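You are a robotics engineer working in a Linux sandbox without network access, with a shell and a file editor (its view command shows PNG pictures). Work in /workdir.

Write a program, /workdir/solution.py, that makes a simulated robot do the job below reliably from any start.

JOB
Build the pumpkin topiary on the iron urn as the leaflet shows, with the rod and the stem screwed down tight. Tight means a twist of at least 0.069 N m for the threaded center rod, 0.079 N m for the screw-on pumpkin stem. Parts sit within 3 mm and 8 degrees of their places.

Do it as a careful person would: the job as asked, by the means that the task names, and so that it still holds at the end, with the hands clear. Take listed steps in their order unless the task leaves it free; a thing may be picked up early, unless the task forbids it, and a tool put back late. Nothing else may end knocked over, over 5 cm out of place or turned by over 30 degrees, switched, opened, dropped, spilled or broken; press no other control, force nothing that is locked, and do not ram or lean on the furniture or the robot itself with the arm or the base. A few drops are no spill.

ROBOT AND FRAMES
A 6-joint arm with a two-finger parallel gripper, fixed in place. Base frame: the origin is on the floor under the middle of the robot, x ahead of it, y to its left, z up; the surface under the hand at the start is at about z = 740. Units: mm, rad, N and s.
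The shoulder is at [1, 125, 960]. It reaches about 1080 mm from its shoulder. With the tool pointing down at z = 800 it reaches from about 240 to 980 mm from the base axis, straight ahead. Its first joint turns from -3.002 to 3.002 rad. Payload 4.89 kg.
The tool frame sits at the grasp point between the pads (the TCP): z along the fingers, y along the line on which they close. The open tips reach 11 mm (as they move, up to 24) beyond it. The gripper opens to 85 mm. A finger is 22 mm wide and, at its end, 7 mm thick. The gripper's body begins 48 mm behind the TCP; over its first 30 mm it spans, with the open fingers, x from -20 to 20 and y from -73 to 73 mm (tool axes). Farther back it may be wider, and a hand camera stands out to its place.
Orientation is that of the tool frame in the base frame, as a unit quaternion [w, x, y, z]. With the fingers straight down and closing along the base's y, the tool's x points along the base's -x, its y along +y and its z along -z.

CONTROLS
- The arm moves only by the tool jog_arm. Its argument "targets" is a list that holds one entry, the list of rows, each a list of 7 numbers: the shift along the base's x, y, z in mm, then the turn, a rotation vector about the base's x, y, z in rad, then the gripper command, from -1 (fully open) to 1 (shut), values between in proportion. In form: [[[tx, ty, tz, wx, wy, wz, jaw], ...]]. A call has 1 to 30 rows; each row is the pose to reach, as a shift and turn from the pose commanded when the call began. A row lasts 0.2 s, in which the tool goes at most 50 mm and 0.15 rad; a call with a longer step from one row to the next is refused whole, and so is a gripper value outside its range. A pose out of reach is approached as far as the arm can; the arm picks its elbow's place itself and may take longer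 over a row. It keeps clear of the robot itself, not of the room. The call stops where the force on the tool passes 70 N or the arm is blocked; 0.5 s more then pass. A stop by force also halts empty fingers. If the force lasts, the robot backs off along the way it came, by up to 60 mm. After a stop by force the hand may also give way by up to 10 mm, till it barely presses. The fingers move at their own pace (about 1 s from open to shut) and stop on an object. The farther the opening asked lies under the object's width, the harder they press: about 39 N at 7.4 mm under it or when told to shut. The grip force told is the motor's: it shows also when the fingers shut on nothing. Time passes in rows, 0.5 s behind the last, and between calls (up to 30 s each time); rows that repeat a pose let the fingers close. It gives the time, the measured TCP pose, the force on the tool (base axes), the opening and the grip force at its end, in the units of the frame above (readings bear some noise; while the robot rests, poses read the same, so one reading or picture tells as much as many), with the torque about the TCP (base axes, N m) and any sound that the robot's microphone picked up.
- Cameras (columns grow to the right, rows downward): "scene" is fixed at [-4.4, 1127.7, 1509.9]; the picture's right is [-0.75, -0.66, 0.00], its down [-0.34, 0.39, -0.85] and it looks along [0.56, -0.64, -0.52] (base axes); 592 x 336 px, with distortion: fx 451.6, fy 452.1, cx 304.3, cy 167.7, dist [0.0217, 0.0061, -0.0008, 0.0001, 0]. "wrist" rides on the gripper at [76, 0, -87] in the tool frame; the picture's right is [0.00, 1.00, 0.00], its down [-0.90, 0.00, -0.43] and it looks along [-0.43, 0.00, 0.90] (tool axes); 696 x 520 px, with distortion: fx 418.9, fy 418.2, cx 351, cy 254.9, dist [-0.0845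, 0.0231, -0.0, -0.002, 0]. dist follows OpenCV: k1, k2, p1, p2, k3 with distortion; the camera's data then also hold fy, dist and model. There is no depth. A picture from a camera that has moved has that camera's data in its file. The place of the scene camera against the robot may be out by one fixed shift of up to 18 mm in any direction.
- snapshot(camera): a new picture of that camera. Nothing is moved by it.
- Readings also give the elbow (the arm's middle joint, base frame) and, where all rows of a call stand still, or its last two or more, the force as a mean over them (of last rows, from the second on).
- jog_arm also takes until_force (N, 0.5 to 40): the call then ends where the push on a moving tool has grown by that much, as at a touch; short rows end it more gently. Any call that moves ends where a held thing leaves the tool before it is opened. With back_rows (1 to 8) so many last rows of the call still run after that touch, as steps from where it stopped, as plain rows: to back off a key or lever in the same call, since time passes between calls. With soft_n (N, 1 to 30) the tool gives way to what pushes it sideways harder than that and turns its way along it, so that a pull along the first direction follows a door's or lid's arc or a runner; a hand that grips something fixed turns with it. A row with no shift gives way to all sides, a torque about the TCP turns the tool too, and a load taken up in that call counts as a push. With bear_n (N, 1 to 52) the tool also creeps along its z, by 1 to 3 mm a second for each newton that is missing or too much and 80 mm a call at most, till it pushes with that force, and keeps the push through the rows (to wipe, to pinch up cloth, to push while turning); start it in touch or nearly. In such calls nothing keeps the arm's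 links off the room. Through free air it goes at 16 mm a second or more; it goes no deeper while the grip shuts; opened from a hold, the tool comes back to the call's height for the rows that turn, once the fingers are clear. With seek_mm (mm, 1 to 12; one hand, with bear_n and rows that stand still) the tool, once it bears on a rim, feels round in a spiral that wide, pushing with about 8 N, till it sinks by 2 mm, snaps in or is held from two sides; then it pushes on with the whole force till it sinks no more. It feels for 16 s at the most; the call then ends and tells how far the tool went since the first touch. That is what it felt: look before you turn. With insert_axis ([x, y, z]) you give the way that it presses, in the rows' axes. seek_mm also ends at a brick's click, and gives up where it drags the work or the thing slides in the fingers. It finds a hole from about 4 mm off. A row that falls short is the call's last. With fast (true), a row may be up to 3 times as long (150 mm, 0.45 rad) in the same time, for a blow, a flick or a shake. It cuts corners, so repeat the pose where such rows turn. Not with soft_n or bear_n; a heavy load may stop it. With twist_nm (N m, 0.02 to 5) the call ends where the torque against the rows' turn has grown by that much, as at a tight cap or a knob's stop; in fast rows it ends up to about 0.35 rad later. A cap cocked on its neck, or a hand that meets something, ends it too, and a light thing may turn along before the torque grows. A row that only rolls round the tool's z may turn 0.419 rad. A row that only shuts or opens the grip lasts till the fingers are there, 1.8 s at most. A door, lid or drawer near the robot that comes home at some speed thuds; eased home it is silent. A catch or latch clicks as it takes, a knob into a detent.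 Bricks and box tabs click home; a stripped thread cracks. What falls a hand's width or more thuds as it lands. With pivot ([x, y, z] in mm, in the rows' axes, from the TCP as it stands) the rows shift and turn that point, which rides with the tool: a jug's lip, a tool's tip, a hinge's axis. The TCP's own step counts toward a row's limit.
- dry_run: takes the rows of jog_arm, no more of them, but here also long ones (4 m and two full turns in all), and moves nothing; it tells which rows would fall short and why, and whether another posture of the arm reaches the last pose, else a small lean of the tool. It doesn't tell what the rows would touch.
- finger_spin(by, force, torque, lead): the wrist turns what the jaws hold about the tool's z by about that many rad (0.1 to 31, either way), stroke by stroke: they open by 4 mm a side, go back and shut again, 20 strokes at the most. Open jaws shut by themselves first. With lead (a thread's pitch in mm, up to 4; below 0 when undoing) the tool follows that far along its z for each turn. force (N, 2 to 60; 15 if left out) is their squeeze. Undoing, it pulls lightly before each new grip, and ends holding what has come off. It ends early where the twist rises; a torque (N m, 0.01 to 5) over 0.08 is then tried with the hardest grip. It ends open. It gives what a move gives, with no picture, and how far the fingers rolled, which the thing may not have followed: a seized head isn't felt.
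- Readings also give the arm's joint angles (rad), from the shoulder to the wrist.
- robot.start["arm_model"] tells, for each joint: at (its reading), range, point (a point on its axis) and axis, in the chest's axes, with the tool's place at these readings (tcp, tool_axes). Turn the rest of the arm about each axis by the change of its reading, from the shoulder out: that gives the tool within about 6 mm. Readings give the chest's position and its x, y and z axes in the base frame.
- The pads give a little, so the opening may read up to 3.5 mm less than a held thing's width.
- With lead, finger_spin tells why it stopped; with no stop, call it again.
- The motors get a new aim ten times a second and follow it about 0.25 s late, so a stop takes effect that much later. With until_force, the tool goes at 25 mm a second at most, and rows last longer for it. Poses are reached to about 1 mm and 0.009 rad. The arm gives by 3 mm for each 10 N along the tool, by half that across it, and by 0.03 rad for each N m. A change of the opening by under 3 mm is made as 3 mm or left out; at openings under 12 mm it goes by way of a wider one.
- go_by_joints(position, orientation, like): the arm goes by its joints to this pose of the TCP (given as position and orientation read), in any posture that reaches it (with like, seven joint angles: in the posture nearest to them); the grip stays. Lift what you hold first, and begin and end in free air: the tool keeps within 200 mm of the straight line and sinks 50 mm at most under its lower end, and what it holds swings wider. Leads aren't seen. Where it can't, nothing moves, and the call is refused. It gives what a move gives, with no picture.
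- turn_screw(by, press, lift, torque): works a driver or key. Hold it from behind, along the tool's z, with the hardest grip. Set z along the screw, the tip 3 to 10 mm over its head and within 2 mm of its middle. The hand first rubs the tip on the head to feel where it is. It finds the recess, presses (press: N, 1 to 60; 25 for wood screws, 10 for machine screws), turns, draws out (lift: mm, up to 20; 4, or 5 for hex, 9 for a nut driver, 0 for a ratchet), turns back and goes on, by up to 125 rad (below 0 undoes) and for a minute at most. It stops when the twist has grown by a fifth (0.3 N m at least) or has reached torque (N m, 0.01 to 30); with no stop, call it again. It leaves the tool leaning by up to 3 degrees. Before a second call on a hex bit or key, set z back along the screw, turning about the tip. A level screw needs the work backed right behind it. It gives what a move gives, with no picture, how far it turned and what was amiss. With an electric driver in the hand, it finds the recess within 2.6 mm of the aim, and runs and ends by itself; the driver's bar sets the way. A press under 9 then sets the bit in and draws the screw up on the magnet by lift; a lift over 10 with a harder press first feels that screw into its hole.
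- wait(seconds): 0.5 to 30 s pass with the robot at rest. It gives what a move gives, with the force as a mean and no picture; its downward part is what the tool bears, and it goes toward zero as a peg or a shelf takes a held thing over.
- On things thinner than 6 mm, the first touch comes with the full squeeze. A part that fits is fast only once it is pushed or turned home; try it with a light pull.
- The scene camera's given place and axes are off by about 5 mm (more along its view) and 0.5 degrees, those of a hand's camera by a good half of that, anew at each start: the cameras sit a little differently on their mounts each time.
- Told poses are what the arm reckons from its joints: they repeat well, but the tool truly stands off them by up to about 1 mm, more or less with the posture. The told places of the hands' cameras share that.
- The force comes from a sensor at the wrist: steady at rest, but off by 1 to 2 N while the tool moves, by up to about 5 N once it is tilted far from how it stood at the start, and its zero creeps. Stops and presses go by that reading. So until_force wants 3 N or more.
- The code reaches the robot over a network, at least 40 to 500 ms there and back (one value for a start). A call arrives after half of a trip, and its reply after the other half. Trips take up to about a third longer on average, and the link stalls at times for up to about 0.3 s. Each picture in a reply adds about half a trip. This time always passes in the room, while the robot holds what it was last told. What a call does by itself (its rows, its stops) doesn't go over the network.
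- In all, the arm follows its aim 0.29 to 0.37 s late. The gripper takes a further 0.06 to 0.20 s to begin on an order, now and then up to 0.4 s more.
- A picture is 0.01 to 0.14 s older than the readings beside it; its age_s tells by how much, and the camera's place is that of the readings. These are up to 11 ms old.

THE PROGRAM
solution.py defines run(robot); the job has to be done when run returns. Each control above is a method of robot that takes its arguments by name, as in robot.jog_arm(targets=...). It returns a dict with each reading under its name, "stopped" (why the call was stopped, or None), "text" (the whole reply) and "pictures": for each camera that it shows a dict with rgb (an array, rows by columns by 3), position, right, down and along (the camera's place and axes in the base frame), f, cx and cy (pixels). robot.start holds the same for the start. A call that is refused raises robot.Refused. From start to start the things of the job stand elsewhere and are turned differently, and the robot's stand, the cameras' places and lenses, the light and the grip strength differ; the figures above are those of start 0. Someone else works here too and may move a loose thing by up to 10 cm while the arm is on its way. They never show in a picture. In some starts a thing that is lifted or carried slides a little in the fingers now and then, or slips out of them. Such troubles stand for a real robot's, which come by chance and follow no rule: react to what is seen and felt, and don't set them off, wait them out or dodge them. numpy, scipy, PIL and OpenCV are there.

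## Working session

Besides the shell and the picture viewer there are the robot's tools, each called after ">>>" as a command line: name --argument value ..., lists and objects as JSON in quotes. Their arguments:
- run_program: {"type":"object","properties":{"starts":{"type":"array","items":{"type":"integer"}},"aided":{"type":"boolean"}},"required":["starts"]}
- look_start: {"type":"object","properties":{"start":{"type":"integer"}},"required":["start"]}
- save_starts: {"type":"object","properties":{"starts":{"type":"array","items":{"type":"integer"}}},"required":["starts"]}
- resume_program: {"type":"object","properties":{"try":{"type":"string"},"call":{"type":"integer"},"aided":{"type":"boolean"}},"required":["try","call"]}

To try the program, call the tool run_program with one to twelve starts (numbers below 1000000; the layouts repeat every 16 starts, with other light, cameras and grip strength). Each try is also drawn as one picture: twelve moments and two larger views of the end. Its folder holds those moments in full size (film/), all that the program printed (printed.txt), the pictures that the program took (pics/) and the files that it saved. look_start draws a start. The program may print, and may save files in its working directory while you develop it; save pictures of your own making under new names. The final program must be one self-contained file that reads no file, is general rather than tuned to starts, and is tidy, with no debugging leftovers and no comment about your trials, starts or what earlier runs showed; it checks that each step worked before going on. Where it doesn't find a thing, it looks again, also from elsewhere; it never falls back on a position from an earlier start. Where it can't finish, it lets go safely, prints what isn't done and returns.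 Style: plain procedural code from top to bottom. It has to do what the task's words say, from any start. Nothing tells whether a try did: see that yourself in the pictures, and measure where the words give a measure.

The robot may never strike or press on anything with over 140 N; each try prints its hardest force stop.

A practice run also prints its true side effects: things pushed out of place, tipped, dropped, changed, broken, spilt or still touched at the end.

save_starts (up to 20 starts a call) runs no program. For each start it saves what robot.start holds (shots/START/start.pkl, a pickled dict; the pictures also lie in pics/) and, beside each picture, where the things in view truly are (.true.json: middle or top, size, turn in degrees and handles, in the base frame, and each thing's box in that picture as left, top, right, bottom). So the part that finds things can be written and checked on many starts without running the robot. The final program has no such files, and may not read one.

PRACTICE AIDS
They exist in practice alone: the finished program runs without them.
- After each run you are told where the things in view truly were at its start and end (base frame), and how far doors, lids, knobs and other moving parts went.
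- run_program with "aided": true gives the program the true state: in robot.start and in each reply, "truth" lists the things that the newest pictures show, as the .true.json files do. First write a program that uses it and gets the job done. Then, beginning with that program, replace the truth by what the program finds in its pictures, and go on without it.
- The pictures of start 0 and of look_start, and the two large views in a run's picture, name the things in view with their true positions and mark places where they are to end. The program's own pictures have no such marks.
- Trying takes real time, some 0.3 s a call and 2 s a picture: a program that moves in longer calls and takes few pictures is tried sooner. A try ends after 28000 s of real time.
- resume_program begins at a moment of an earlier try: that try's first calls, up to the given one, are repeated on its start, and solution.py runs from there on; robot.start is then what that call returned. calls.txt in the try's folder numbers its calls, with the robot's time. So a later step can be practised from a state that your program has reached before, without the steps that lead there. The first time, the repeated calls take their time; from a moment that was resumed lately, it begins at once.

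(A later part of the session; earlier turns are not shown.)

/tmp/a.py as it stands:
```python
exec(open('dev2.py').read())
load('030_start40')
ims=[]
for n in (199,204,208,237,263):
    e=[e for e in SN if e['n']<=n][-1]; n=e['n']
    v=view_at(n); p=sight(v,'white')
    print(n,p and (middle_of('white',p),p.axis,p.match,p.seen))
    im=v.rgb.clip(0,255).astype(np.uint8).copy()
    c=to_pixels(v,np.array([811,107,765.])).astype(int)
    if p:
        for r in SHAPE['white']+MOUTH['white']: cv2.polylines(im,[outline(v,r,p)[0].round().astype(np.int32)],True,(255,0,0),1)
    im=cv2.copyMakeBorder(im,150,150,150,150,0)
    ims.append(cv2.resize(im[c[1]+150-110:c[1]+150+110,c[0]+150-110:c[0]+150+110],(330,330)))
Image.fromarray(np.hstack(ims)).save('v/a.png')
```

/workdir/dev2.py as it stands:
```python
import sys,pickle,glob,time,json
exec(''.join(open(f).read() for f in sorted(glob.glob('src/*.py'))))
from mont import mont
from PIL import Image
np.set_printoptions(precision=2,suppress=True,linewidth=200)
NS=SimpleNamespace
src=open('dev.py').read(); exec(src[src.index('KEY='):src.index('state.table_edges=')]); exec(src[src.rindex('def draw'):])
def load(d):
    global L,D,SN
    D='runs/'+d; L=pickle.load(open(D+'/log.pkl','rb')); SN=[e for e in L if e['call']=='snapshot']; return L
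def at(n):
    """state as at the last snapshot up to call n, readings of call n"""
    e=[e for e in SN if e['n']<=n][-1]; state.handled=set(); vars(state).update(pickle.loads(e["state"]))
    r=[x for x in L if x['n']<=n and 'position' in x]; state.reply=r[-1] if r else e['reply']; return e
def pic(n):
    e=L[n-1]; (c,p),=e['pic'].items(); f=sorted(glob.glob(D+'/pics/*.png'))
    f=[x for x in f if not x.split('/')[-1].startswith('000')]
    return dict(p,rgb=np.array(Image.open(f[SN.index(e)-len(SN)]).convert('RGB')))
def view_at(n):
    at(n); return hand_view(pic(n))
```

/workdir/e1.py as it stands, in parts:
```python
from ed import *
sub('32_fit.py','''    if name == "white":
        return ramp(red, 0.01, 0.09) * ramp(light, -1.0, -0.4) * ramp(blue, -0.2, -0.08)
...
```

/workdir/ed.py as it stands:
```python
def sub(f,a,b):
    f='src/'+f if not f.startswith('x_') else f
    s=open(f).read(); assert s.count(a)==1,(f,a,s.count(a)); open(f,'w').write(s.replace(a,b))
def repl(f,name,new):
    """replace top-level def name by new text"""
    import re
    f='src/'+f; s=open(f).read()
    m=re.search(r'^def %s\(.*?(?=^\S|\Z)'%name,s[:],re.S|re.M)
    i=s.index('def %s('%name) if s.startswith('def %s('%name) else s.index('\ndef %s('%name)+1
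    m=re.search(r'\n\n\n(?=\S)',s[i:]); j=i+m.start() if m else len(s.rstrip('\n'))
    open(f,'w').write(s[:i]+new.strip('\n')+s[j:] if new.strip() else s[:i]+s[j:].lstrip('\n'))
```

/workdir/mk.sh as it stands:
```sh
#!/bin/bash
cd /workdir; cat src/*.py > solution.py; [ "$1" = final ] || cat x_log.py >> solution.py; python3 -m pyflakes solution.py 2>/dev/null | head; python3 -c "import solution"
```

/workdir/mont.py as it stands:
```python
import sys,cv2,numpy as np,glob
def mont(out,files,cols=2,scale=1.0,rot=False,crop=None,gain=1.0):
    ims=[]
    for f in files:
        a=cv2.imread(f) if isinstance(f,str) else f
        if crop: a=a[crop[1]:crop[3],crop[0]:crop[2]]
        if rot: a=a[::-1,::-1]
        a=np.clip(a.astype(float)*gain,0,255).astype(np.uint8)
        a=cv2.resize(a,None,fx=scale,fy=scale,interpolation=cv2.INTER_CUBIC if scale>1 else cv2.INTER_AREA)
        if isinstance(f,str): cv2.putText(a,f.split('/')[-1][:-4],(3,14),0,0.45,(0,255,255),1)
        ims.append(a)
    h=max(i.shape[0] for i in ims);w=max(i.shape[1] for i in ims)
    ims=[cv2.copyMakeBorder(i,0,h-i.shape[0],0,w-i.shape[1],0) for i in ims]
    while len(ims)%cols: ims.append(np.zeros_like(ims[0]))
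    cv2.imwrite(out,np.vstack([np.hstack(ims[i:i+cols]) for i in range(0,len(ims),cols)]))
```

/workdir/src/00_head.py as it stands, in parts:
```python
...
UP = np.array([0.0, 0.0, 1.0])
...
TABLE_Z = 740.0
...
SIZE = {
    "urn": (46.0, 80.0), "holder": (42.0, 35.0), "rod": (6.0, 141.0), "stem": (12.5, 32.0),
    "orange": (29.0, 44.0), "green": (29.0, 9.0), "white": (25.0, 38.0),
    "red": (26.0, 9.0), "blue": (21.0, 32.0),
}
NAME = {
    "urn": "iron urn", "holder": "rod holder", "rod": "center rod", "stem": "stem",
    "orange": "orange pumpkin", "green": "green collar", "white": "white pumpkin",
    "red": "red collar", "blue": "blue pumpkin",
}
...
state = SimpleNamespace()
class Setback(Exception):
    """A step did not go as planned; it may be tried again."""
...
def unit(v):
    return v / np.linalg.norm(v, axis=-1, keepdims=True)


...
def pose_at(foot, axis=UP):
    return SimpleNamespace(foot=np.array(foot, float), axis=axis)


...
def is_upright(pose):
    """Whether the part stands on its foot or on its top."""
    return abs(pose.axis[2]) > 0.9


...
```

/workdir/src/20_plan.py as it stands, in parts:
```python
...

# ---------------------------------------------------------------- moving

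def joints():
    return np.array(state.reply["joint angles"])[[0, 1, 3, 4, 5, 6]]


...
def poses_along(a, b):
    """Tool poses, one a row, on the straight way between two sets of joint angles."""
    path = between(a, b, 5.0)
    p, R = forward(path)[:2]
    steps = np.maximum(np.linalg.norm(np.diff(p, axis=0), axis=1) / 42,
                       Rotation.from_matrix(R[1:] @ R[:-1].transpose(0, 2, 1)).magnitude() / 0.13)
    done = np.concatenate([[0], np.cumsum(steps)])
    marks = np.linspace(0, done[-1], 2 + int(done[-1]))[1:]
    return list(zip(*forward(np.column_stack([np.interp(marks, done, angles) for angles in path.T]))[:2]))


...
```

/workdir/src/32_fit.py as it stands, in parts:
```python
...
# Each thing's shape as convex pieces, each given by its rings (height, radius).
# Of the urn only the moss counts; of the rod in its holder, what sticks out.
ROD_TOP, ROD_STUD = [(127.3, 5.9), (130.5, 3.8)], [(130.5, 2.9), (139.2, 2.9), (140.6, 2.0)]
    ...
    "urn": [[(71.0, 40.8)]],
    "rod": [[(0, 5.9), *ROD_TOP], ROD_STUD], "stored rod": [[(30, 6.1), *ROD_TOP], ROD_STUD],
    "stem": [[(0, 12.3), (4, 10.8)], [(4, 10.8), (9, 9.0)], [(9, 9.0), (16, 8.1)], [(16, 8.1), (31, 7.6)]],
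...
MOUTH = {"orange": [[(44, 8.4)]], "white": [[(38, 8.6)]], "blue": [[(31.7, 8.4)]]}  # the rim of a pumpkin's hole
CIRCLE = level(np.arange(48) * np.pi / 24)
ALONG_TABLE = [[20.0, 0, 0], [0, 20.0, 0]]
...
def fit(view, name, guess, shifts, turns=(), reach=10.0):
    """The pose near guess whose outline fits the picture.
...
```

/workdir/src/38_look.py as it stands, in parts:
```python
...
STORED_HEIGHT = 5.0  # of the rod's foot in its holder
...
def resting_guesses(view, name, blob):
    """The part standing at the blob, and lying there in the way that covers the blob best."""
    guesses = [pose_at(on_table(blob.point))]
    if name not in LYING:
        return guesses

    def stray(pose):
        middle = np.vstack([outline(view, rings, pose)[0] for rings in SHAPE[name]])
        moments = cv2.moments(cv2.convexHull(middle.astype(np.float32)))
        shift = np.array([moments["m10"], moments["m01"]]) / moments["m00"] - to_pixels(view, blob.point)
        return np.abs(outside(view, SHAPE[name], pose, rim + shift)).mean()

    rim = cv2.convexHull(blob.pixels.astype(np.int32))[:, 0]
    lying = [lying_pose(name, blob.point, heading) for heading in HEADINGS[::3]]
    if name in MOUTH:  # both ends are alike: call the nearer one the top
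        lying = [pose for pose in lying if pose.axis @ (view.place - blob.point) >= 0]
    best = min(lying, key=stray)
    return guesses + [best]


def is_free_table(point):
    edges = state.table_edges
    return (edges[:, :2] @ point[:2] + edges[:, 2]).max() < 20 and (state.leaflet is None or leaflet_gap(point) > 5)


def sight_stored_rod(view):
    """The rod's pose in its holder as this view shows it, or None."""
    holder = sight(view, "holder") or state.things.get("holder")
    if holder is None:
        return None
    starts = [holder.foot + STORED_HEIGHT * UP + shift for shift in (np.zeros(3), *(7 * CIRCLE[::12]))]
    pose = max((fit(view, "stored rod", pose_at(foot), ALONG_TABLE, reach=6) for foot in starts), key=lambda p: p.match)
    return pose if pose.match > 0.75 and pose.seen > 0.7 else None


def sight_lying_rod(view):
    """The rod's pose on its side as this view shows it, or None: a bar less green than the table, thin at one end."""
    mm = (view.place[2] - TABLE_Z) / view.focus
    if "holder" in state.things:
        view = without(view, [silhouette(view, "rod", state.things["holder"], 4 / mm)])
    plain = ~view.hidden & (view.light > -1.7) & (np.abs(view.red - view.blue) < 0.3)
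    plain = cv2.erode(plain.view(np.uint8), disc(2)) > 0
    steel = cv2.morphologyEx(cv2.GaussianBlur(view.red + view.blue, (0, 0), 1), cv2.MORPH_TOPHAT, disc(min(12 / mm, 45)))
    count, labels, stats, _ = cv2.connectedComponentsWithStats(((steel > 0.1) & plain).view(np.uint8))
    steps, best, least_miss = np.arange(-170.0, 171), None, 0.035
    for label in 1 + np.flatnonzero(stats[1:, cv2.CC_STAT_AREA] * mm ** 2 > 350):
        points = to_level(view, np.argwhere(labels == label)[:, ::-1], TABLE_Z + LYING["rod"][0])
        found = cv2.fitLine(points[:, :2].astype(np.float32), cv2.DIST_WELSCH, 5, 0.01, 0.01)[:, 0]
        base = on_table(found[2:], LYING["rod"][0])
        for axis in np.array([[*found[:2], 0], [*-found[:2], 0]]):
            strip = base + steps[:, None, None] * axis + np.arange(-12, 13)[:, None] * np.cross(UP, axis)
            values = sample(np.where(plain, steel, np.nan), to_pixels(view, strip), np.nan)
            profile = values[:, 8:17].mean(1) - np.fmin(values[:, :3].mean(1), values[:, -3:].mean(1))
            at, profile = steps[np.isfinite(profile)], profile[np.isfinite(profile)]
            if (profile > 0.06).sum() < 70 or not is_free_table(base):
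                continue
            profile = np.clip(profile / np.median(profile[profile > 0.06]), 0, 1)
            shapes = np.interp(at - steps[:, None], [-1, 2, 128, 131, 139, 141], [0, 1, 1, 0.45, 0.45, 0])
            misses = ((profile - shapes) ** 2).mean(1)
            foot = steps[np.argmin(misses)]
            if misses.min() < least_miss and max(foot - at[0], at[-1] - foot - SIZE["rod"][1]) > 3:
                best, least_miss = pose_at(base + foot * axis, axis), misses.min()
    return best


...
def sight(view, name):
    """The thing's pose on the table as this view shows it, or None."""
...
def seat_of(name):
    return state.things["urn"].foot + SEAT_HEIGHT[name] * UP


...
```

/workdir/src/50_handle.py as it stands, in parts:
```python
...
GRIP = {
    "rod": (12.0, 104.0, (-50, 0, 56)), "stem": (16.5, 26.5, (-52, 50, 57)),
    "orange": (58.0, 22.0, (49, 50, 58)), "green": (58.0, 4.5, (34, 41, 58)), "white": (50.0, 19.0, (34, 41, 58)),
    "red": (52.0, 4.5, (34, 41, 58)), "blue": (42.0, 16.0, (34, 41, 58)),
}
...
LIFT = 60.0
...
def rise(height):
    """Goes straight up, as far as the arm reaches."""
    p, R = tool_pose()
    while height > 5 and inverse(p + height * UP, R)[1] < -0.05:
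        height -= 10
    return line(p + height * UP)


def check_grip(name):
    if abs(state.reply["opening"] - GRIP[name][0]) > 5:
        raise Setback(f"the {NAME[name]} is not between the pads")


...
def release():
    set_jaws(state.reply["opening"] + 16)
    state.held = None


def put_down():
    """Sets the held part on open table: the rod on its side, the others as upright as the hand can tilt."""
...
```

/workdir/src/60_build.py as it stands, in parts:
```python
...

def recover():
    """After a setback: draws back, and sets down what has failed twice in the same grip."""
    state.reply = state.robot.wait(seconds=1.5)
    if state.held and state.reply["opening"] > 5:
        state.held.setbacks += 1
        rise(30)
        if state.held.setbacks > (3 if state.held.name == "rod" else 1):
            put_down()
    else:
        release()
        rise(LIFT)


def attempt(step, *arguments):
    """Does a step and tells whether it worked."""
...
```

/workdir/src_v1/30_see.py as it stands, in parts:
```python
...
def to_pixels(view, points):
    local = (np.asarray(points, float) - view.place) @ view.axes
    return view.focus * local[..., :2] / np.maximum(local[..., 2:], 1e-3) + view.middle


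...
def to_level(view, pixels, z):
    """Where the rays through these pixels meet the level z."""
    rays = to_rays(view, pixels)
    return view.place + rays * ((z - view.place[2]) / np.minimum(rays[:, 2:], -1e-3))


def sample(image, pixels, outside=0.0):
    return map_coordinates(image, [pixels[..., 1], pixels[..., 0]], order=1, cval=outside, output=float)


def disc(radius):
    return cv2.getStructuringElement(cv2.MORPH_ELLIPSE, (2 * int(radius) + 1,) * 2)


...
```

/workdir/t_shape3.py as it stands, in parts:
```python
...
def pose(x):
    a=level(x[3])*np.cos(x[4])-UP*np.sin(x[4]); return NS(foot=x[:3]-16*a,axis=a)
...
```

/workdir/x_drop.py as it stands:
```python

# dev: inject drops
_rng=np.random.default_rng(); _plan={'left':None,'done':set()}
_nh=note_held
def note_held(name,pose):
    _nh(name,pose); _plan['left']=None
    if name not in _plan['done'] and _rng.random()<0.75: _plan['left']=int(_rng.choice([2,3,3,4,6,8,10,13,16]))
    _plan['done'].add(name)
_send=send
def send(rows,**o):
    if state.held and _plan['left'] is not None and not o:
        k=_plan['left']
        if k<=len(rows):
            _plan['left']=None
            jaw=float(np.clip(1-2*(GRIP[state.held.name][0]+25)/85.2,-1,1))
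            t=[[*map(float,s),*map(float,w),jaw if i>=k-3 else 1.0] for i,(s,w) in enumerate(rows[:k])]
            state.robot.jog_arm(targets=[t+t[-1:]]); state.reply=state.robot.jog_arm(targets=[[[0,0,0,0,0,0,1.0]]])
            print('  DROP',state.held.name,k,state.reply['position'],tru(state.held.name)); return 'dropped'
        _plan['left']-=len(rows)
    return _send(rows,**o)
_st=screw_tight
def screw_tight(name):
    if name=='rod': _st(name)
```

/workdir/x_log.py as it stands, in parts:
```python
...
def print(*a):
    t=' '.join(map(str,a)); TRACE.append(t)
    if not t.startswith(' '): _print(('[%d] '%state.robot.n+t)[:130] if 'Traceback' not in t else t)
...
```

View /workdir/v/a.png

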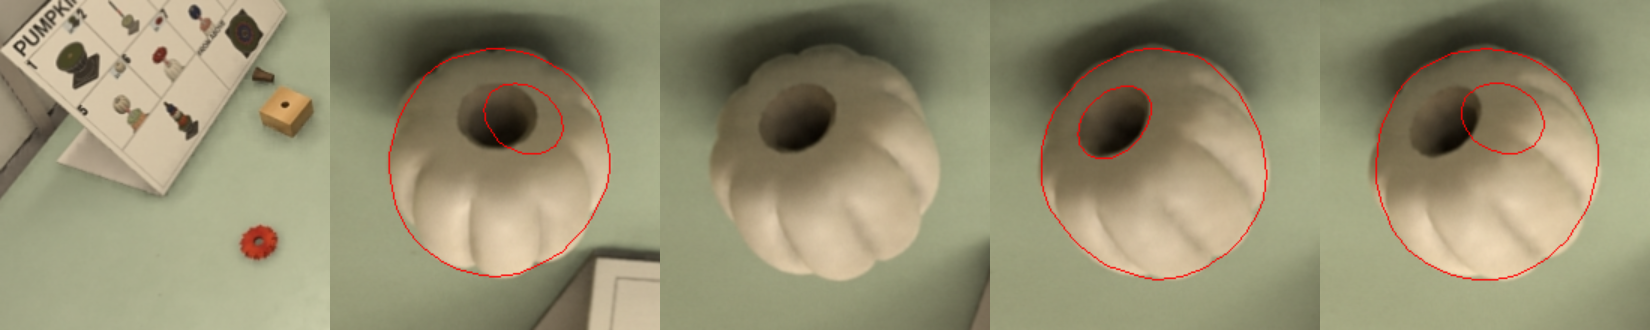

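```bash
cd /workdir && cat > /tmp/e.py <<'E'
from ed import *
sub('38_look.py','''    """The part standing at the blob, and lying there in the way that covers the blob best."""''','''    """The part standing at the blob, and lying there in the ways that cover the blob best."""''')
sub('38_look.py','''    best = min(lying, key=stray)
    return guesses + [best]''','''    return guesses + sorted(lying, key=stray)[:7 if name in MOUTH and name in state.handled else 1]''')
sub('20_plan.py','''    steps = np.maximum(np.linalg.norm(np.diff(p, axis=0), axis=1) / 42,
                       Rotation.from_matrix(R[1:] @ R[:-1].transpose(0, 2, 1)).magnitude() / 0.13)
    done = np.concatenate([[0], np.cumsum(steps)])''','''    steps = np.maximum(np.linalg.norm(np.diff(p, axis=0), axis=1) / 42,
                       Rotation.from_matrix(R[1:] @ R[:-1].transpose(0, 2, 1)).magnitude() / 0.13)
    done = np.concatenate([[0], np.cumsum(steps)]) / (CARRYING_PACE if state.held else 1)''')
sub('20_plan.py','''# ---------------------------------------------------------------- moving
''','''# ---------------------------------------------------------------- moving

CARRYING_PACE = 0.6  # of the empty hand's

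''')
repl('60_build.py','recover','''
def recover():
    """After a setback: draws back, and sets down what has slid in the grip or failed in it before."""
    state.reply = state.robot.wait(seconds=1.5)
    if holds_something():
        rise(30)
    if holds_something():
        state.held.setbacks += 1
        if not in_grip(state.held.name) or state.held.setbacks > (3 if state.held.name == "rod" else 1):
            put_down()
    else:
        release()
        rise(LIFT)
''')
repl('50_handle.py','check_grip','''
def holds_something():
    return state.held is not None and state.reply["opening"] > 3


def in_grip(name):
    return abs(state.reply["opening"] - GRIP[name][0]) < 5


def check_grip(name):
    if not in_grip(name):
        raise Setback(f"the {NAME[name]} is not between the pads")
''')
E
python3 /tmp/e.py 2>&1 || PYTHONPATH=. python3 /tmp/e.py; python3 /tmp/a.py
```

```text
198 None
204 (array([811.05, 107.46, 765.  ]), array([-0.99, -0.17,  0.  ]), np.float64(1.0), np.float64(1.0))
207 (array([811.34, 106.82, 765.  ]), array([-0.99, -0.16,  0.  ]), np.float64(1.0), np.float64(1.0))
237 (array([811.26, 106.62, 765.  ]), array([-0.99, -0.16,  0.  ]), np.float64(0.96), np.float64(1.0))
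263 (array([811.51, 106.7 , 765.  ]), array([-0.99, -0.16,  0.  ]), np.float64(0.9933333333333334), np.float64(1.0))
```

```bash
cd /workdir && ./mk.sh && cat x_drop.py >> solution.py && python3 -c "import solution"
```

```text
(no output)
```

>>> run_program --starts '[41,42,43,44,45,46,47,48]' --aided true

```text
start 41: the program ran to its end; ended at 633 s after 321 calls; force stops 0; side effects: none; picture: runs/031_start41/film.png
truly, at the start (base frame, mm): cast iron urn middle [755.0, 549.0, 780.0], turned 85.0 degrees; large orange stacking pumpkin middle [866.0, 630.0, 762.0], turned 122.0 degrees; green leaf collar middle [734.0, 342.0, 744.0], turned -99.0 degrees; medium white stacking pumpkin middle [906.0, 399.0, 759.0], turned -149.0 degrees; red leaf collar middle [615.0, 614.0, 744.0], turned -62.0 degrees; small blue stacking pumpkin middle [561.0, 469.0, 756.0], turned 22.0 degrees; threaded center rod middle [869.0, 283.0, 815.0], turned -65.0 degrees; screw-on pumpkin stem middle [618.0, 348.0, 750.0], turned -154.0 degrees
truly, at the end (base frame, mm): cast iron urn middle [755.0, 548.0, 780.0], turned 85.0 degrees; large orange stacking pumpkin middle [755.0, 548.0, 834.0], turned 78.0 degrees; green leaf collar middle [754.0, 548.0, 860.0], turned -125.0 degrees; medium white stacking pumpkin middle [754.0, 548.0, 884.0], turned -123.0 degrees; red leaf collar middle [754.0, 549.0, 907.0], turned -91.0 degrees; small blue stacking pumpkin middle [754.0, 548.0, 928.0], turned -28.0 degrees; screw-on pumpkin stem middle [755.0, 548.0, 966.0], turned 123.0 degrees; rod holder middle [869.0, 283.0, 757.0], turned -65.0 degrees; topiary leaflet middle [1069.0, 387.0, 873.0], turned -90.0 degrees
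[28] setback: the center rod did not come up
[147] setback: stopped on the way (dropped)
[197] setback: stopped on the way (dropped)
[232] setback: the white pumpkin did not come up

start 42: the program ran to its end; ended at 855 s after 394 calls; force stops 0; side effects: none; picture: runs/031_start42/film.png
truly, at the start (base frame, mm): cast iron urn middle [717.0, 517.0, 780.0], turned -103.0 degrees; large orange stacking pumpkin middle [744.0, 649.0, 762.0], turned 81.0 degrees; green leaf collar middle [524.0, 296.0, 744.0], turned -51.0 degrees; medium white stacking pumpkin middle [713.0, 71.0, 759.0], turned -20.0 degrees; red leaf collar middle [582.0, 409.0, 744.0], turned 109.0 degrees; small blue stacking pumpkin middle [818.0, 359.0, 756.0], turned 42.0 degrees; threaded center rod middle [701.0, 247.0, 815.0], turned -122.0 degrees; screw-on pumpkin stem middle [495.0, 197.0, 750.0], turned 108.0 degrees; rod holder middle [701.0, 247.0, 757.0], turned -122.0 degrees
truly, at the end (base frame, mm): cast iron urn middle [717.0, 517.0, 780.0], turned -104.0 degrees; large orange stacking pumpkin middle [716.0, 517.0, 834.0], turned 88.0 degrees; green leaf collar middle [716.0, 517.0, 860.0], turned -39.0 degrees; medium white stacking pumpkin middle [716.0, 517.0, 884.0], turned 64.0 degrees; red leaf collar middle [717.0, 516.0, 907.0], turned 153.0 degrees; small blue stacking pumpkin middle [717.0, 516.0, 928.0], turned 61.0 degrees; screw-on pumpkin stem middle [717.0, 517.0, 966.0], turned -5.0 degrees; topiary leaflet middle [973.0, 388.0, 873.0], turned -91.0 degrees
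[31] setback: the center rod did not come up
[135] setback: stopped on the way (dropped)
[191] setback: stopped on the way (dropped)
[249] setback: the white pumpkin did not come up
[288] setback: the red collar did not come up
[327] setback: stopped on the way (dropped)
[365] setback: the stem did not come up

start 43: the program ran to its end; ended at 630 s after 312 calls; force stops 0; side effects: none; picture: runs/031_start43/film.png
truly, at the start (base frame, mm): cast iron urn middle [728.0, 362.0, 780.0], turned -124.0 degrees; large orange stacking pumpkin middle [627.0, 582.0, 762.0], turned -127.0 degrees; green leaf collar middle [701.0, -80.0, 744.0], turned -138.0 degrees; medium white stacking pumpkin middle [688.0, 209.0, 759.0], turned 29.0 degrees; red leaf collar middle [676.0, 490.0, 744.0], turned 6.0 degrees; small blue stacking pumpkin middle [845.0, 432.0, 756.0], turned -120.0 degrees; threaded center rod middle [803.0, 156.0, 815.0], turned -123.0 degrees; screw-on pumpkin stem middle [868.0, 264.0, 750.0], turned 146.0 degrees; rod holder middle [803.0, 156.0, 757.0], turned -123.0 degrees
truly, at the end (base frame, mm): cast iron urn middle [728.0, 362.0, 780.0], turned -124.0 degrees; large orange stacking pumpkin middle [729.0, 362.0, 834.0], turned 102.0 degrees; green leaf collar middle [729.0, 362.0, 860.0], turned -110.0 degrees; medium white stacking pumpkin middle [729.0, 363.0, 884.0], turned 32.0 degrees; red leaf collar middle [728.0, 362.0, 907.0], turned 11.0 degrees; small blue stacking pumpkin middle [728.0, 362.0, 928.0], turned -90.0 degrees; screw-on pumpkin stem middle [728.0, 362.0, 966.0], turned 133.0 degrees; rod holder middle [803.0, 156.0, 757.0], turned -123.0 degrees
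[118] setback: stopped on the way (dropped)
[155] setback: stopped on the way (stopped in row 8: the held thing left the tool; the commanded pose is now the measured one)
[190] setback: the white pumpkin did not come up
[227] setback: stopped on the way (dropped)
[282] setback: the stem did not come up

start 44: the program ran to its end; ended at 677 s after 357 calls; force stops 0; side effects: none; picture: runs/031_start44/film.png
truly, at the start (base frame, mm): cast iron urn middle [404.0, -724.0, 780.0], turned -73.0 degrees; large orange stacking pumpkin middle [697.0, -721.0, 762.0], turned 175.0 degrees; green leaf collar middle [294.0, -498.0, 744.0], turned 95.0 degrees; medium white stacking pumpkin middle [86.0, -828.0, 759.0], turned -103.0 degrees; red leaf collar middle [502.0, -601.0, 744.0], turned -44.0 degrees; small blue stacking pumpkin middle [531.0, -813.0, 756.0], turned 150.0 degrees; threaded center rod middle [214.0, -758.0, 815.0], turned -151.0 degrees; screw-on pumpkin stem middle [387.0, -606.0, 750.0], turned 165.0 degrees; rod holder middle [214.0, -758.0, 757.0], turned -151.0 degrees
truly, at the end (base frame, mm): cast iron urn middle [404.0, -723.0, 780.0], turned -74.0 degrees; large orange stacking pumpkin middle [405.0, -722.0, 834.0], turned 150.0 degrees; green leaf collar middle [405.0, -723.0, 860.0], turned 160.0 degrees; medium white stacking pumpkin middle [405.0, -723.0, 884.0], turned -99.0 degrees; red leaf collar middle [405.0, -723.0, 907.0], turned -45.0 degrees; small blue stacking pumpkin middle [405.0, -723.0, 928.0], turned 97.0 degrees; screw-on pumpkin stem middle [404.0, -723.0, 966.0], turned 33.0 degrees; rod holder middle [214.0, -758.0, 757.0], turned -151.0 degrees; topiary leaflet middle [527.0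, -1003.0, 873.0], turned -175.0 degrees
[36] setback: the center rod did not come up
[158] setback: stopped on the way (dropped)
[199] setback: stopped on the way (dropped)
[206] setback: stopped on the way (the arm fell short)
[243] setback: stopped on the way (dropped)
[278] setback: stopped on the way (dropped)
[315] setback: the stem did not come up

start 45: the program ran to its end; ended at 875 s after 520 calls; force stops 0; side effects: none; picture: runs/031_start45/film.png
truly, at the start (base frame, mm): cast iron urn middle [680.0, 434.0, 780.0], turned 90.0 degrees; large orange stacking pumpkin middle [653.0, 560.0, 762.0], turned -147.0 degrees; green leaf collar middle [576.0, 311.0, 744.0], turned -55.0 degrees; medium white stacking pumpkin middle [774.0, 367.0, 759.0], turned -109.0 degrees; red leaf collar middle [839.0, 597.0, 744.0], turned -9.0 degrees; small blue stacking pumpkin middle [779.0, 481.0, 756.0], turned 149.0 degrees; threaded center rod middle [752.0, 234.0, 815.0], turned -121.0 degrees; screw-on pumpkin stem middle [697.0, 108.0, 750.0], turned 85.0 degrees
truly, at the end (base frame, mm): cast iron urn middle [680.0, 434.0, 780.0], turned 90.0 degrees; large orange stacking pumpkin middle [653.0, 560.0, 762.0], turned -147.0 degrees; green leaf collar middle [576.0, 311.0, 744.0], turned -55.0 degrees; medium white stacking pumpkin middle [774.0, 367.0, 759.0], turned -109.0 degrees; red leaf collar middle [839.0, 597.0, 744.0], turned -9.0 degrees; small blue stacking pumpkin middle [779.0, 481.0, 756.0], turned 149.0 degrees; threaded center rod middle [734.0, 369.0, 810.0], turned -126.0 degrees; screw-on pumpkin stem middle [697.0, 108.0, 750.0], turned 85.0 degrees
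[33] setback: stopped on the way (dropped)
[88] setback: not found: center rod
[143] setback: not found: center rod
[196] setback: not found: center rod
[248] setback: not found: center rod
[302] setback: not found: center rod
[356] setback: not found: center rod
[410] setback: not found: center rod
[463] setback: not found: center rod
[516] setback: not found: center rod
[520] not done: center rod, orange pumpkin, green collar, white pumpkin, red collar, blue pumpkin, stem

start 46: the program ran to its end; ended at 777 s after 384 calls; force stops 0; side effects: none; picture: runs/031_start46/film.png
truly, at the start (base frame, mm): cast iron urn middle [660.0, 498.0, 780.0], turned 26.0 degrees; large orange stacking pumpkin middle [634.0, 627.0, 762.0], turned -145.0 degrees; green leaf collar middle [583.0, 271.0, 744.0], turned 88.0 degrees; medium white stacking pumpkin middle [663.0, 381.0, 759.0], turned 46.0 degrees; red leaf collar middle [787.0, 576.0, 744.0], turned 80.0 degrees; small blue stacking pumpkin middle [681.0, 306.0, 756.0], turned -172.0 degrees; threaded center rod middle [786.0, 274.0, 815.0], turned -123.0 degrees; screw-on pumpkin stem middle [579.0, 360.0, 750.0], turned -124.0 degrees
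truly, at the end (base frame, mm): cast iron urn middle [588.0, 504.0, 780.0], turned 26.0 degrees; large orange stacking pumpkin middle [589.0, 505.0, 834.0], turned -162.0 degrees; green leaf collar middle [589.0, 505.0, 860.0], turned 54.0 degrees; medium white stacking pumpkin middle [588.0, 505.0, 884.0], turned 50.0 degrees; red leaf collar middle [588.0, 505.0, 907.0], turned 139.0 degrees; small blue stacking pumpkin middle [588.0, 504.0, 928.0], turned -118.0 degrees; screw-on pumpkin stem middle [588.0, 504.0, 966.0], turned 96.0 degrees
[30] setback: the center rod did not come up
[130] setback: the orange pumpkin did not come up
[193] setback: stopped on the way (dropped)
[230] setback: the red collar did not come up
[267] setback: stopped on the way (dropped)
[354] setback: stopped on the way (dropped)

start 47: the program ran to its end; ended at 639 s after 508 calls; force stops 0; side effects: none; picture: runs/031_start47/film.png
truly, at the start (base frame, mm): cast iron urn middle [760.0, 383.0, 780.0], turned 101.0 degrees; large orange stacking pumpkin middle [670.0, 661.0, 762.0], turned 110.0 degrees; green leaf collar middle [786.0, 131.0, 744.0], turned 143.0 degrees; medium white stacking pumpkin middle [650.0, 288.0, 759.0], turned -19.0 degrees; red leaf collar middle [548.0, 459.0, 744.0], turned 128.0 degrees; small blue stacking pumpkin middle [735.0, 524.0, 756.0], turned 100.0 degrees; threaded center rod middle [761.0, 250.0, 815.0], turned -121.0 degrees; screw-on pumpkin stem middle [653.0, 214.0, 750.0], turned -93.0 degrees
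truly, at the end (base frame, mm): cast iron urn middle [760.0, 383.0, 780.0], turned 101.0 degrees; large orange stacking pumpkin middle [670.0, 661.0, 762.0], turned 110.0 degrees; green leaf collar middle [786.0, 131.0, 744.0], turned 143.0 degrees; medium white stacking pumpkin middle [650.0, 288.0, 759.0], turned -19.0 degrees; red leaf collar middle [548.0, 459.0, 744.0], turned 128.0 degrees; small blue stacking pumpkin middle [735.0, 524.0, 756.0], turned 100.0 degrees; threaded center rod middle [783.0, 374.0, 882.0], turned -134.0 degrees; screw-on pumpkin stem middle [653.0, 214.0, 750.0], turned -93.0 degrees
[32] setback: stopped on the way (dropped)
[86] setback: not found: center rod
[140] setback: not found: center rod
[192] setback: not found: center rod
[244] setback: not found: center rod
[296] setback: not found: center rod
[348] setback: not found: center rod
[400] setback: not found: center rod
[452] setback: not found: center rod
[504] setback: not found: center rod
[508] not done: center rod, orange pumpkin, green collar, white pumpkin, red collar, blue pumpkin, stem

start 48: the program ran to its end; ended at 701 s after 338 calls; force stops 0; side effects: none; picture: runs/031_start48/film.png
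truly, at the start (base frame, mm): cast iron urn middle [655.0, 389.0, 780.0], turned 179.0 degrees; large orange stacking pumpkin middle [715.0, 553.0, 762.0], turned -163.0 degrees; green leaf collar middle [711.0, 74.0, 744.0], turned -53.0 degrees; medium white stacking pumpkin middle [854.0, 77.0, 759.0], turned 33.0 degrees; red leaf collar middle [816.0, 498.0, 744.0], turned -83.0 degrees; small blue stacking pumpkin middle [687.0, 664.0, 756.0], turned -15.0 degrees; threaded center rod middle [739.0, 191.0, 815.0], turned -96.0 degrees; screw-on pumpkin stem middle [563.0, 254.0, 750.0], turned -100.0 degrees; rod holder middle [739.0, 191.0, 757.0], turned -96.0 degrees
truly, at the end (base frame, mm): cast iron urn middle [655.0, 389.0, 780.0], turned 179.0 degrees; large orange stacking pumpkin middle [656.0, 389.0, 834.0], turned -98.0 degrees; green leaf collar middle [655.0, 388.0, 860.0], turned -60.0 degrees; medium white stacking pumpkin middle [655.0, 388.0, 884.0], turned 91.0 degrees; red leaf collar middle [655.0, 388.0, 907.0], turned -40.0 degrees; small blue stacking pumpkin middle [655.0, 389.0, 928.0], turned -94.0 degrees; screw-on pumpkin stem middle [655.0, 389.0, 966.0], turned -107.0 degrees; rod holder middle [739.0, 191.0, 757.0], turned -96.0 degrees
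[29] setback: the center rod did not come up
[128] setback: stopped on the way (dropped)
[164] setback: the green collar did not come up
[200] setback: stopped on the way (dropped)
[236] setback: stopped on the way (dropped)
[274] setback: stopped on the way (dropped)
[310] setback: stopped on the way (dropped)
```

```bash
cd /workdir && grep -h "DROP" runs/031_start4[57]/trace.txt | cut -c1-260; grep -B3 -A6 "fell short" runs/031_start44/trace.txt | cut -c1-200 | head -30; cat > /tmp/a.py <<'E'
exec(open('dev2.py').read())
ims=[]
for d,c in (('031_start45',[734,369,810.]),('031_start47',[783,374,882.])):
    load(d); k=0
    for e in SN:
        if e['n']<33 or 'wrist' not in e['pic']: continue
        v=view_at(e['n']); u=to_pixels(v,np.array(c)).astype(int)
        if 120<u[0]<580 and 100<u[1]<380:
            im=cv2.copyMakeBorder(v.rgb.clip(0,255).astype(np.uint8),150,150,150,150,0)
            ims.append(cv2.resize(im[u[1]+30:u[1]+270,u[0]+30:u[0]+270],(400,400))); k+=1; print(d,e['n'])
        if k==3: break
Image.fromarray(np.vstack([np.hstack(ims[:3]),np.hstack(ims[3:])])).save('v/a.png')
E
python3 /tmp/a.py
```

```text
  DROP rod 9 [713.1, 422.1, 995.2] {'name': 'threaded center rod', 'centre': [735.0, 369.0, 810.0], 'size': [12.0, 12.0, 141.0], 'yaw': -126.0, 'tilt': 1, 'foot_top_z': [740.0, 881.0]}
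  DROP rod 9 [779.7, 406.3, 1011.4] {'name': 'threaded center rod', 'centre': [783.0, 374.0, 882.0], 'size': [12.0, 12.0, 141.0], 'yaw': -134.0, 'tilt': 0, 'foot_top_z': [812.0, 953.0]}
setback: stopped on the way (dropped)
     foot over seat [-317.75 -111.1    83.8 ]
  [204] t420 find_urn ((0.9), ([ 404.68, -723.38,  740.  ]), 'err [ 0.68 -0.38  0.  ] tilt 0')
  [206] search raised Setback('stopped on the way (the arm fell short)')
  [206] mount raised Setback('stopped on the way (the arm fell short)')
setback: stopped on the way (the arm fell short)
  [211] t433 find_urn ((0.9), ([ 404.25, -723.19,  740.  ]), 'err [ 0.25 -0.19  0.  ] tilt 0')
  [214] t436 search (['white'], ([  217.8 , -1038.84,   740.  ]))
  [217] t441 sight_again ('white', (([  188.59, -1035.09,   759.  ]), ([0., 0., 1.]), (0.9842105263157894), 'err [-0.41 -0.09  0.  ] tilt 180'))
  [221] t449 take ('white', True, 'h-65 t41', 50.1, (([-12.43,  -0.  ,  22.7 ]), ([ 0.65,  0.  , -0.76])))
  [224] t455 find_urn ((0.9), ([ 403.79, -723.3 ,  740.  ]), 'err [-0.21 -0.3   0.  ] tilt 0')
  [224] t455 check_hold ((1.8), ([-0.99, -0.08,  1.45]), ([ 0.65,  0.  , -0.76]), 'err [-0.85 -0.09 -1.44] tilt 169')
031_start45 39
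031_start45 49
031_start45 56
031_start47 38
031_start47 44
031_start47 54
```

View /workdir/v/a.png

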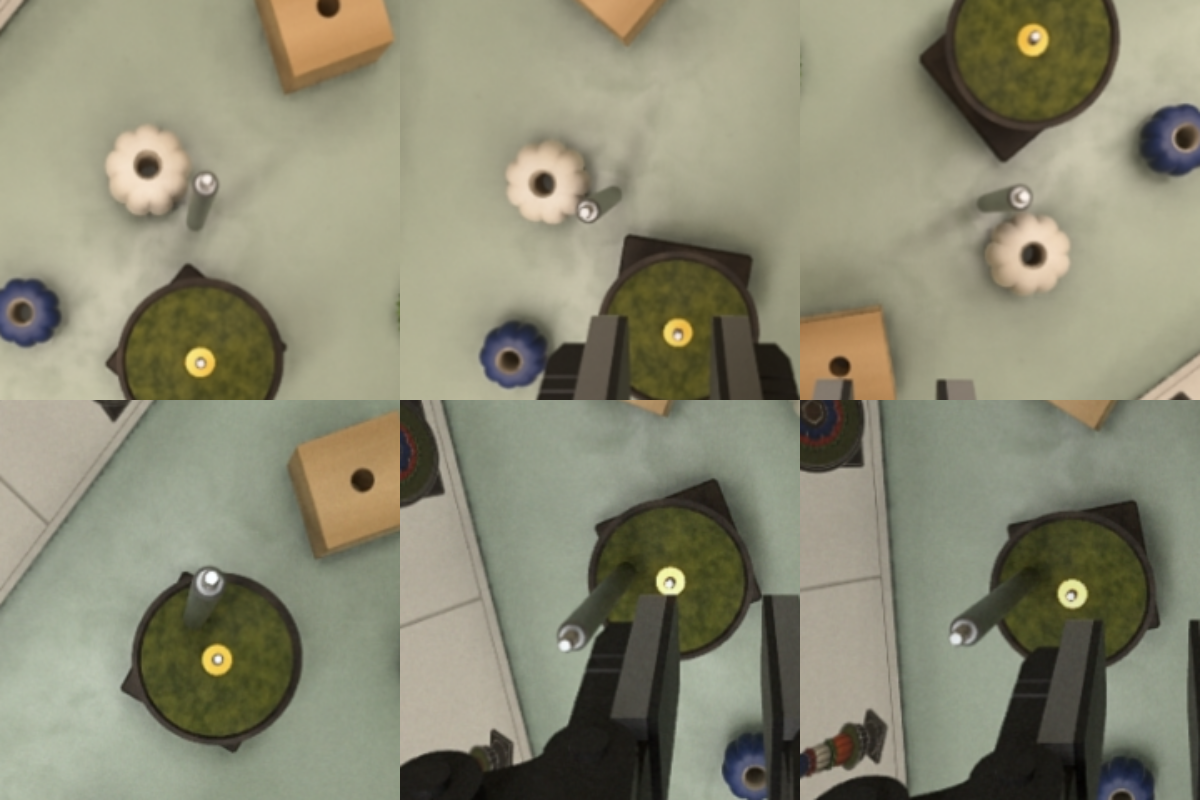

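```bash
cd /workdir && cat > /tmp/a.py <<'E'
exec(open('dev2.py').read())
ims=[]
for d in sorted(glob.glob('runs/029_*'))+sorted(glob.glob('runs/031_*')):
    load(d[5:]); k=0
    c=[t for e in L[:25] for t in e.get('truth') or [] if 'threaded' in t['name']][0]['centre']; c=np.array([c[0],c[1],884.])
    for e in SN[:9]:
        if 'wrist' not in e['pic'] or not ('search' in e['stack'] or 'calibrate' in e['stack']): continue
        v=view_at(e['n']); u=to_pixels(v,c).astype(int)
        if 30<u[0]<660 and 30<u[1]<490 and v.place[2]>1080:
            im=cv2.copyMakeBorder(v.rgb.clip(0,255).astype(np.uint8),50,50,50,50,0)
            ims.append(cv2.resize(im[u[1]+10:u[1]+90,u[0]+10:u[0]+90],(160,160))); k+=1
        if k==2: break
while len(ims)%10: ims.append(ims[0]*0)
Image.fromarray(np.vstack([np.hstack(ims[i:i+10]) for i in range(0,len(ims),10)])).save('v/a.png')
E
python3 /tmp/a.py
```

```text
(no output)
```

View /workdir/v/a.png

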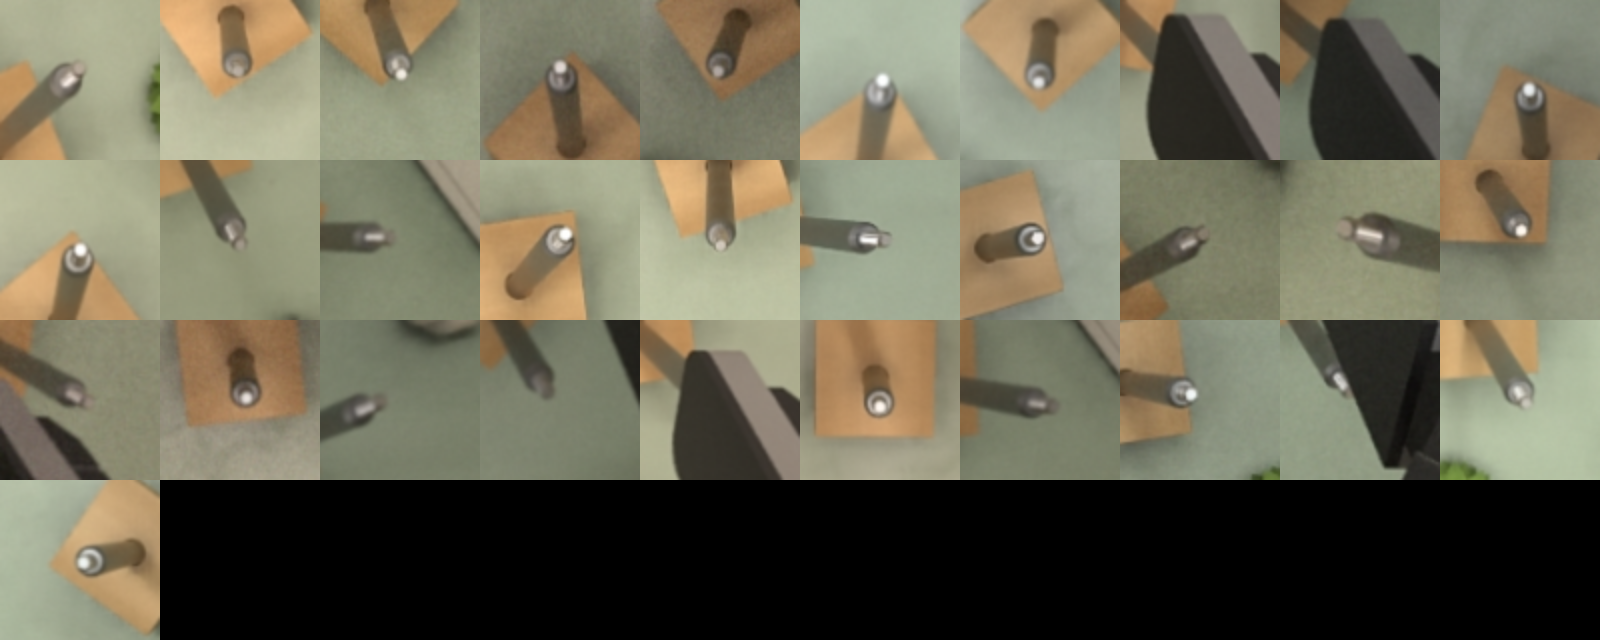

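```bash
cd /workdir && cat > /tmp/e.py <<'E'
from ed import *
repl('38_look.py','sight_stored_rod','''
def fit_upright_rod(view, feet):
    """The rod's pose standing near one of these places, or None."""
    poses = [fit(view, "upright rod", pose_at(foot), ALONG_TABLE, reach=6) for foot in feet]
    return max((pose for pose in poses if pose.match > 0.75 and pose.seen > 0.7), key=lambda p: p.match, default=None)


def sight_stored_rod(view):
    holder = sight(view, "holder") or state.things.get("holder")
    if holder is None:
        return None
    return fit_upright_rod(view, holder.foot + STORED_HEIGHT * UP + [np.zeros(3), *(7 * CIRCLE[::12])])


def steel_of(view, mm):
    """How much less green than its surroundings each pixel is; nan where it is coloured, dark or hidden."""
    plain = ~view.hidden & (view.light > -1.7) & (np.abs(view.red - view.blue) < 0.3)
    smooth = cv2.GaussianBlur(view.red + view.blue, (0, 0), 1)
    steel = cv2.morphologyEx(smooth, cv2.MORPH_TOPHAT, disc(min(12 / mm, 45)))
    return np.where(cv2.erode(plain.view(np.uint8), disc(2)) > 0, steel, np.nan)


def sight_standing_rod(view):
    """The rod's pose on its foot, on the table or on the moss, or None: its tip shows as a spot of steel."""
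    height, urn = SIZE["rod"][1], state.things["urn"]
    mm = max(view.place[2] - TABLE_Z - height, 100) / view.focus
    spots = cv2.GaussianBlur(np.nan_to_num(steel_of(view, mm)) * np.exp(view.light), (0, 0), 2.5 / mm)
    peaks = np.argwhere((spots == cv2.dilate(spots, disc(8 / mm))) & (spots > 0.03))
    tips = peaks[np.argsort(-spots[tuple(peaks.T)])][:8, ::-1]
    known = state.things.get("rod")
    feet = [known.foot] if known and is_upright(known) else []
    for z in (TABLE_Z, seat_of("rod")[2]):
        for foot in to_level(view, tips, z + height - 6) - (height - 6) * UP:
            on_urn = np.linalg.norm((foot - urn.foot)[:2]) < SIZE["urn"][0]
            if on_urn == (z > TABLE_Z) and is_free_table(foot) and unit(view.place - foot)[2] < 0.995:
                feet.append(foot)
    return fit_upright_rod(view, feet)
''')
sub('38_look.py','''    plain = ~view.hidden & (view.light > -1.7) & (np.abs(view.red - view.blue) < 0.3)
    plain = cv2.erode(plain.view(np.uint8), disc(2)) > 0
    steel = cv2.morphologyEx(cv2.GaussianBlur(view.red + view.blue, (0, 0), 1), cv2.MORPH_TOPHAT, disc(min(12 / mm, 45)))
    count, labels, stats, _ = cv2.connectedComponentsWithStats(((steel > 0.1) & plain).view(np.uint8))
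''','''    steel = steel_of(view, mm)
    _, labels, stats, _ = cv2.connectedComponentsWithStats((steel > 0.1).view(np.uint8))
''')
sub('38_look.py','sample(np.where(plain, steel, np.nan), to_pixels','sample(steel, to_pixels')
sub('32_fit.py','"stored rod": [[(30','"upright rod": [[(30')
sub('32_fit.py','''of the rod in its holder, what sticks out.''','''of the upright rod, what would stick out of its holder.''')
E
PYTHONPATH=. python3 /tmp/e.py; cat > /tmp/a.py <<'E'
exec(open('dev2.py').read())
for d,c in (('031_start45',[734,369,740.]),('031_start47',[783,374,812.])):
    load(d); k=0; out=[]
    for e in SN[:60]:
        if e['n']<33 or 'wrist' not in e['pic']: continue
        v=view_at(e['n']); u=to_pixels(v,np.array(c)+[0,0,140]).astype(int)
        vis=10<u[0]<686 and 10<u[1]<510 and not v.hidden[u[1],u[0]]
        t=time.time(); p=sight_standing_rod(v); t=time.time()-t
        out.append('%d%s %s'%(e['n'],'*' if vis else '',p and '%s m%.2f'%((p.foot-c).round(),p.match)))
    print(d,t,' | '.join(out))
E
python3 /tmp/a.py
```

```text
031_start45 0.3144700527191162 39* [-1.  4.  0.] m0.78 | 41 None | 43* [ 1. -0.  0.] m0.90 | 46 None | 49* [-2. -1.  0.] m0.93 | 51 None | 54 None | 56* [-1. -1.  0.] m0.93 | 58* [-1. -1.  0.] m0.93 | 60* [-1. -1.  0.] m0.93 | 62* [-1. -1.  0.] m0.90 | 64* [-1. -1.  0.] m0.88 | 66* [-1. -1.  0.] m0.93 | 68* [-1. -1.  0.] m0.90 | 70* [-1. -1.  0.] m0.90 | 72* [-1. -1.  0.] m0.90 | 74* None | 76* [-1. -1.  0.] m0.93 | 78* [-1. -1.  0.] m0.85 | 80* [-1. -1.  0.] m0.93 | 82* [-1. -1.  0.] m0.90 | 84* [-1. -1.  0.] m0.90 | 86* [-1. -1.  0.] m0.93 | 88* [-1. -1.  0.] m0.90 | 94* [ 0. -1.  0.] m0.86 | 96 None | 99 None | 101 None | 103* [-1.  1.  0.] m0.79 | 105 None | 108* [0. 1. 0.] m0.84 | 110 None | 113* [-2. -3.  0.] m0.92 | 115* None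 | 117* [-1.  1.  0.] m0.85 | 119* [-1.  1.  0.] m0.82 | 121* None | 123* None | 125* [-1.  1.  0.] m0.85 | 127* [-1.  1.  0.] m0.87 | 129* [-1.  1.  0.] m0.83 | 131* None | 133* None | 135* [-1.  1.  0.] m0.85 | 137* None | 139* None | 141* None
031_start47 0.3208768367767334 38* None | 40 None | 42 None | 44* [ 17.  14. -72.] m0.84 | 47 None | 50 None | 52 None | 54* [-0. -1.  0.] m0.83 | 56* [-1. -1.  0.] m0.82 | 58* [-0. -1.  0.] m0.83 | 60* [-0. -1.  0.] m0.84 | 62* [-0. -1.  0.] m0.81 | 64* [-0. -1.  0.] m0.82 | 66* [-0. -1.  0.] m0.80 | 68* [-0. -1.  0.] m0.83 | 70* [-0. -1.  0.] m0.86 | 72* [-0. -1.  0.] m0.86 | 74* [-0. -1.  0.] m0.82 | 76* [-0. -1.  0.] m0.80 | 78* [-0. -1.  0.] m0.79 | 80* [-0. -1.  0.] m0.79 | 82* [-0. -1.  0.] m0.76 | 84* [-0. -1.  0.] m0.82 | 86* [-1. -1.  0.] m0.79 | 92* [-1. -0.  0.] m0.79 | 94 None | 97* None | 99* None | 101 None | 104* [-0. -1.  0.] m0.77 | 106* [-1. -1.  0.] m0.75 | 108* None | 110* None | 112* None | 114* None | 116* None | 118* None | 120* None | 122* None | 124* [-0. -1.  0.] m0.78 | 126* None | 128* None | 130* None | 132* None | 134* None | 136* None | 138* None
```

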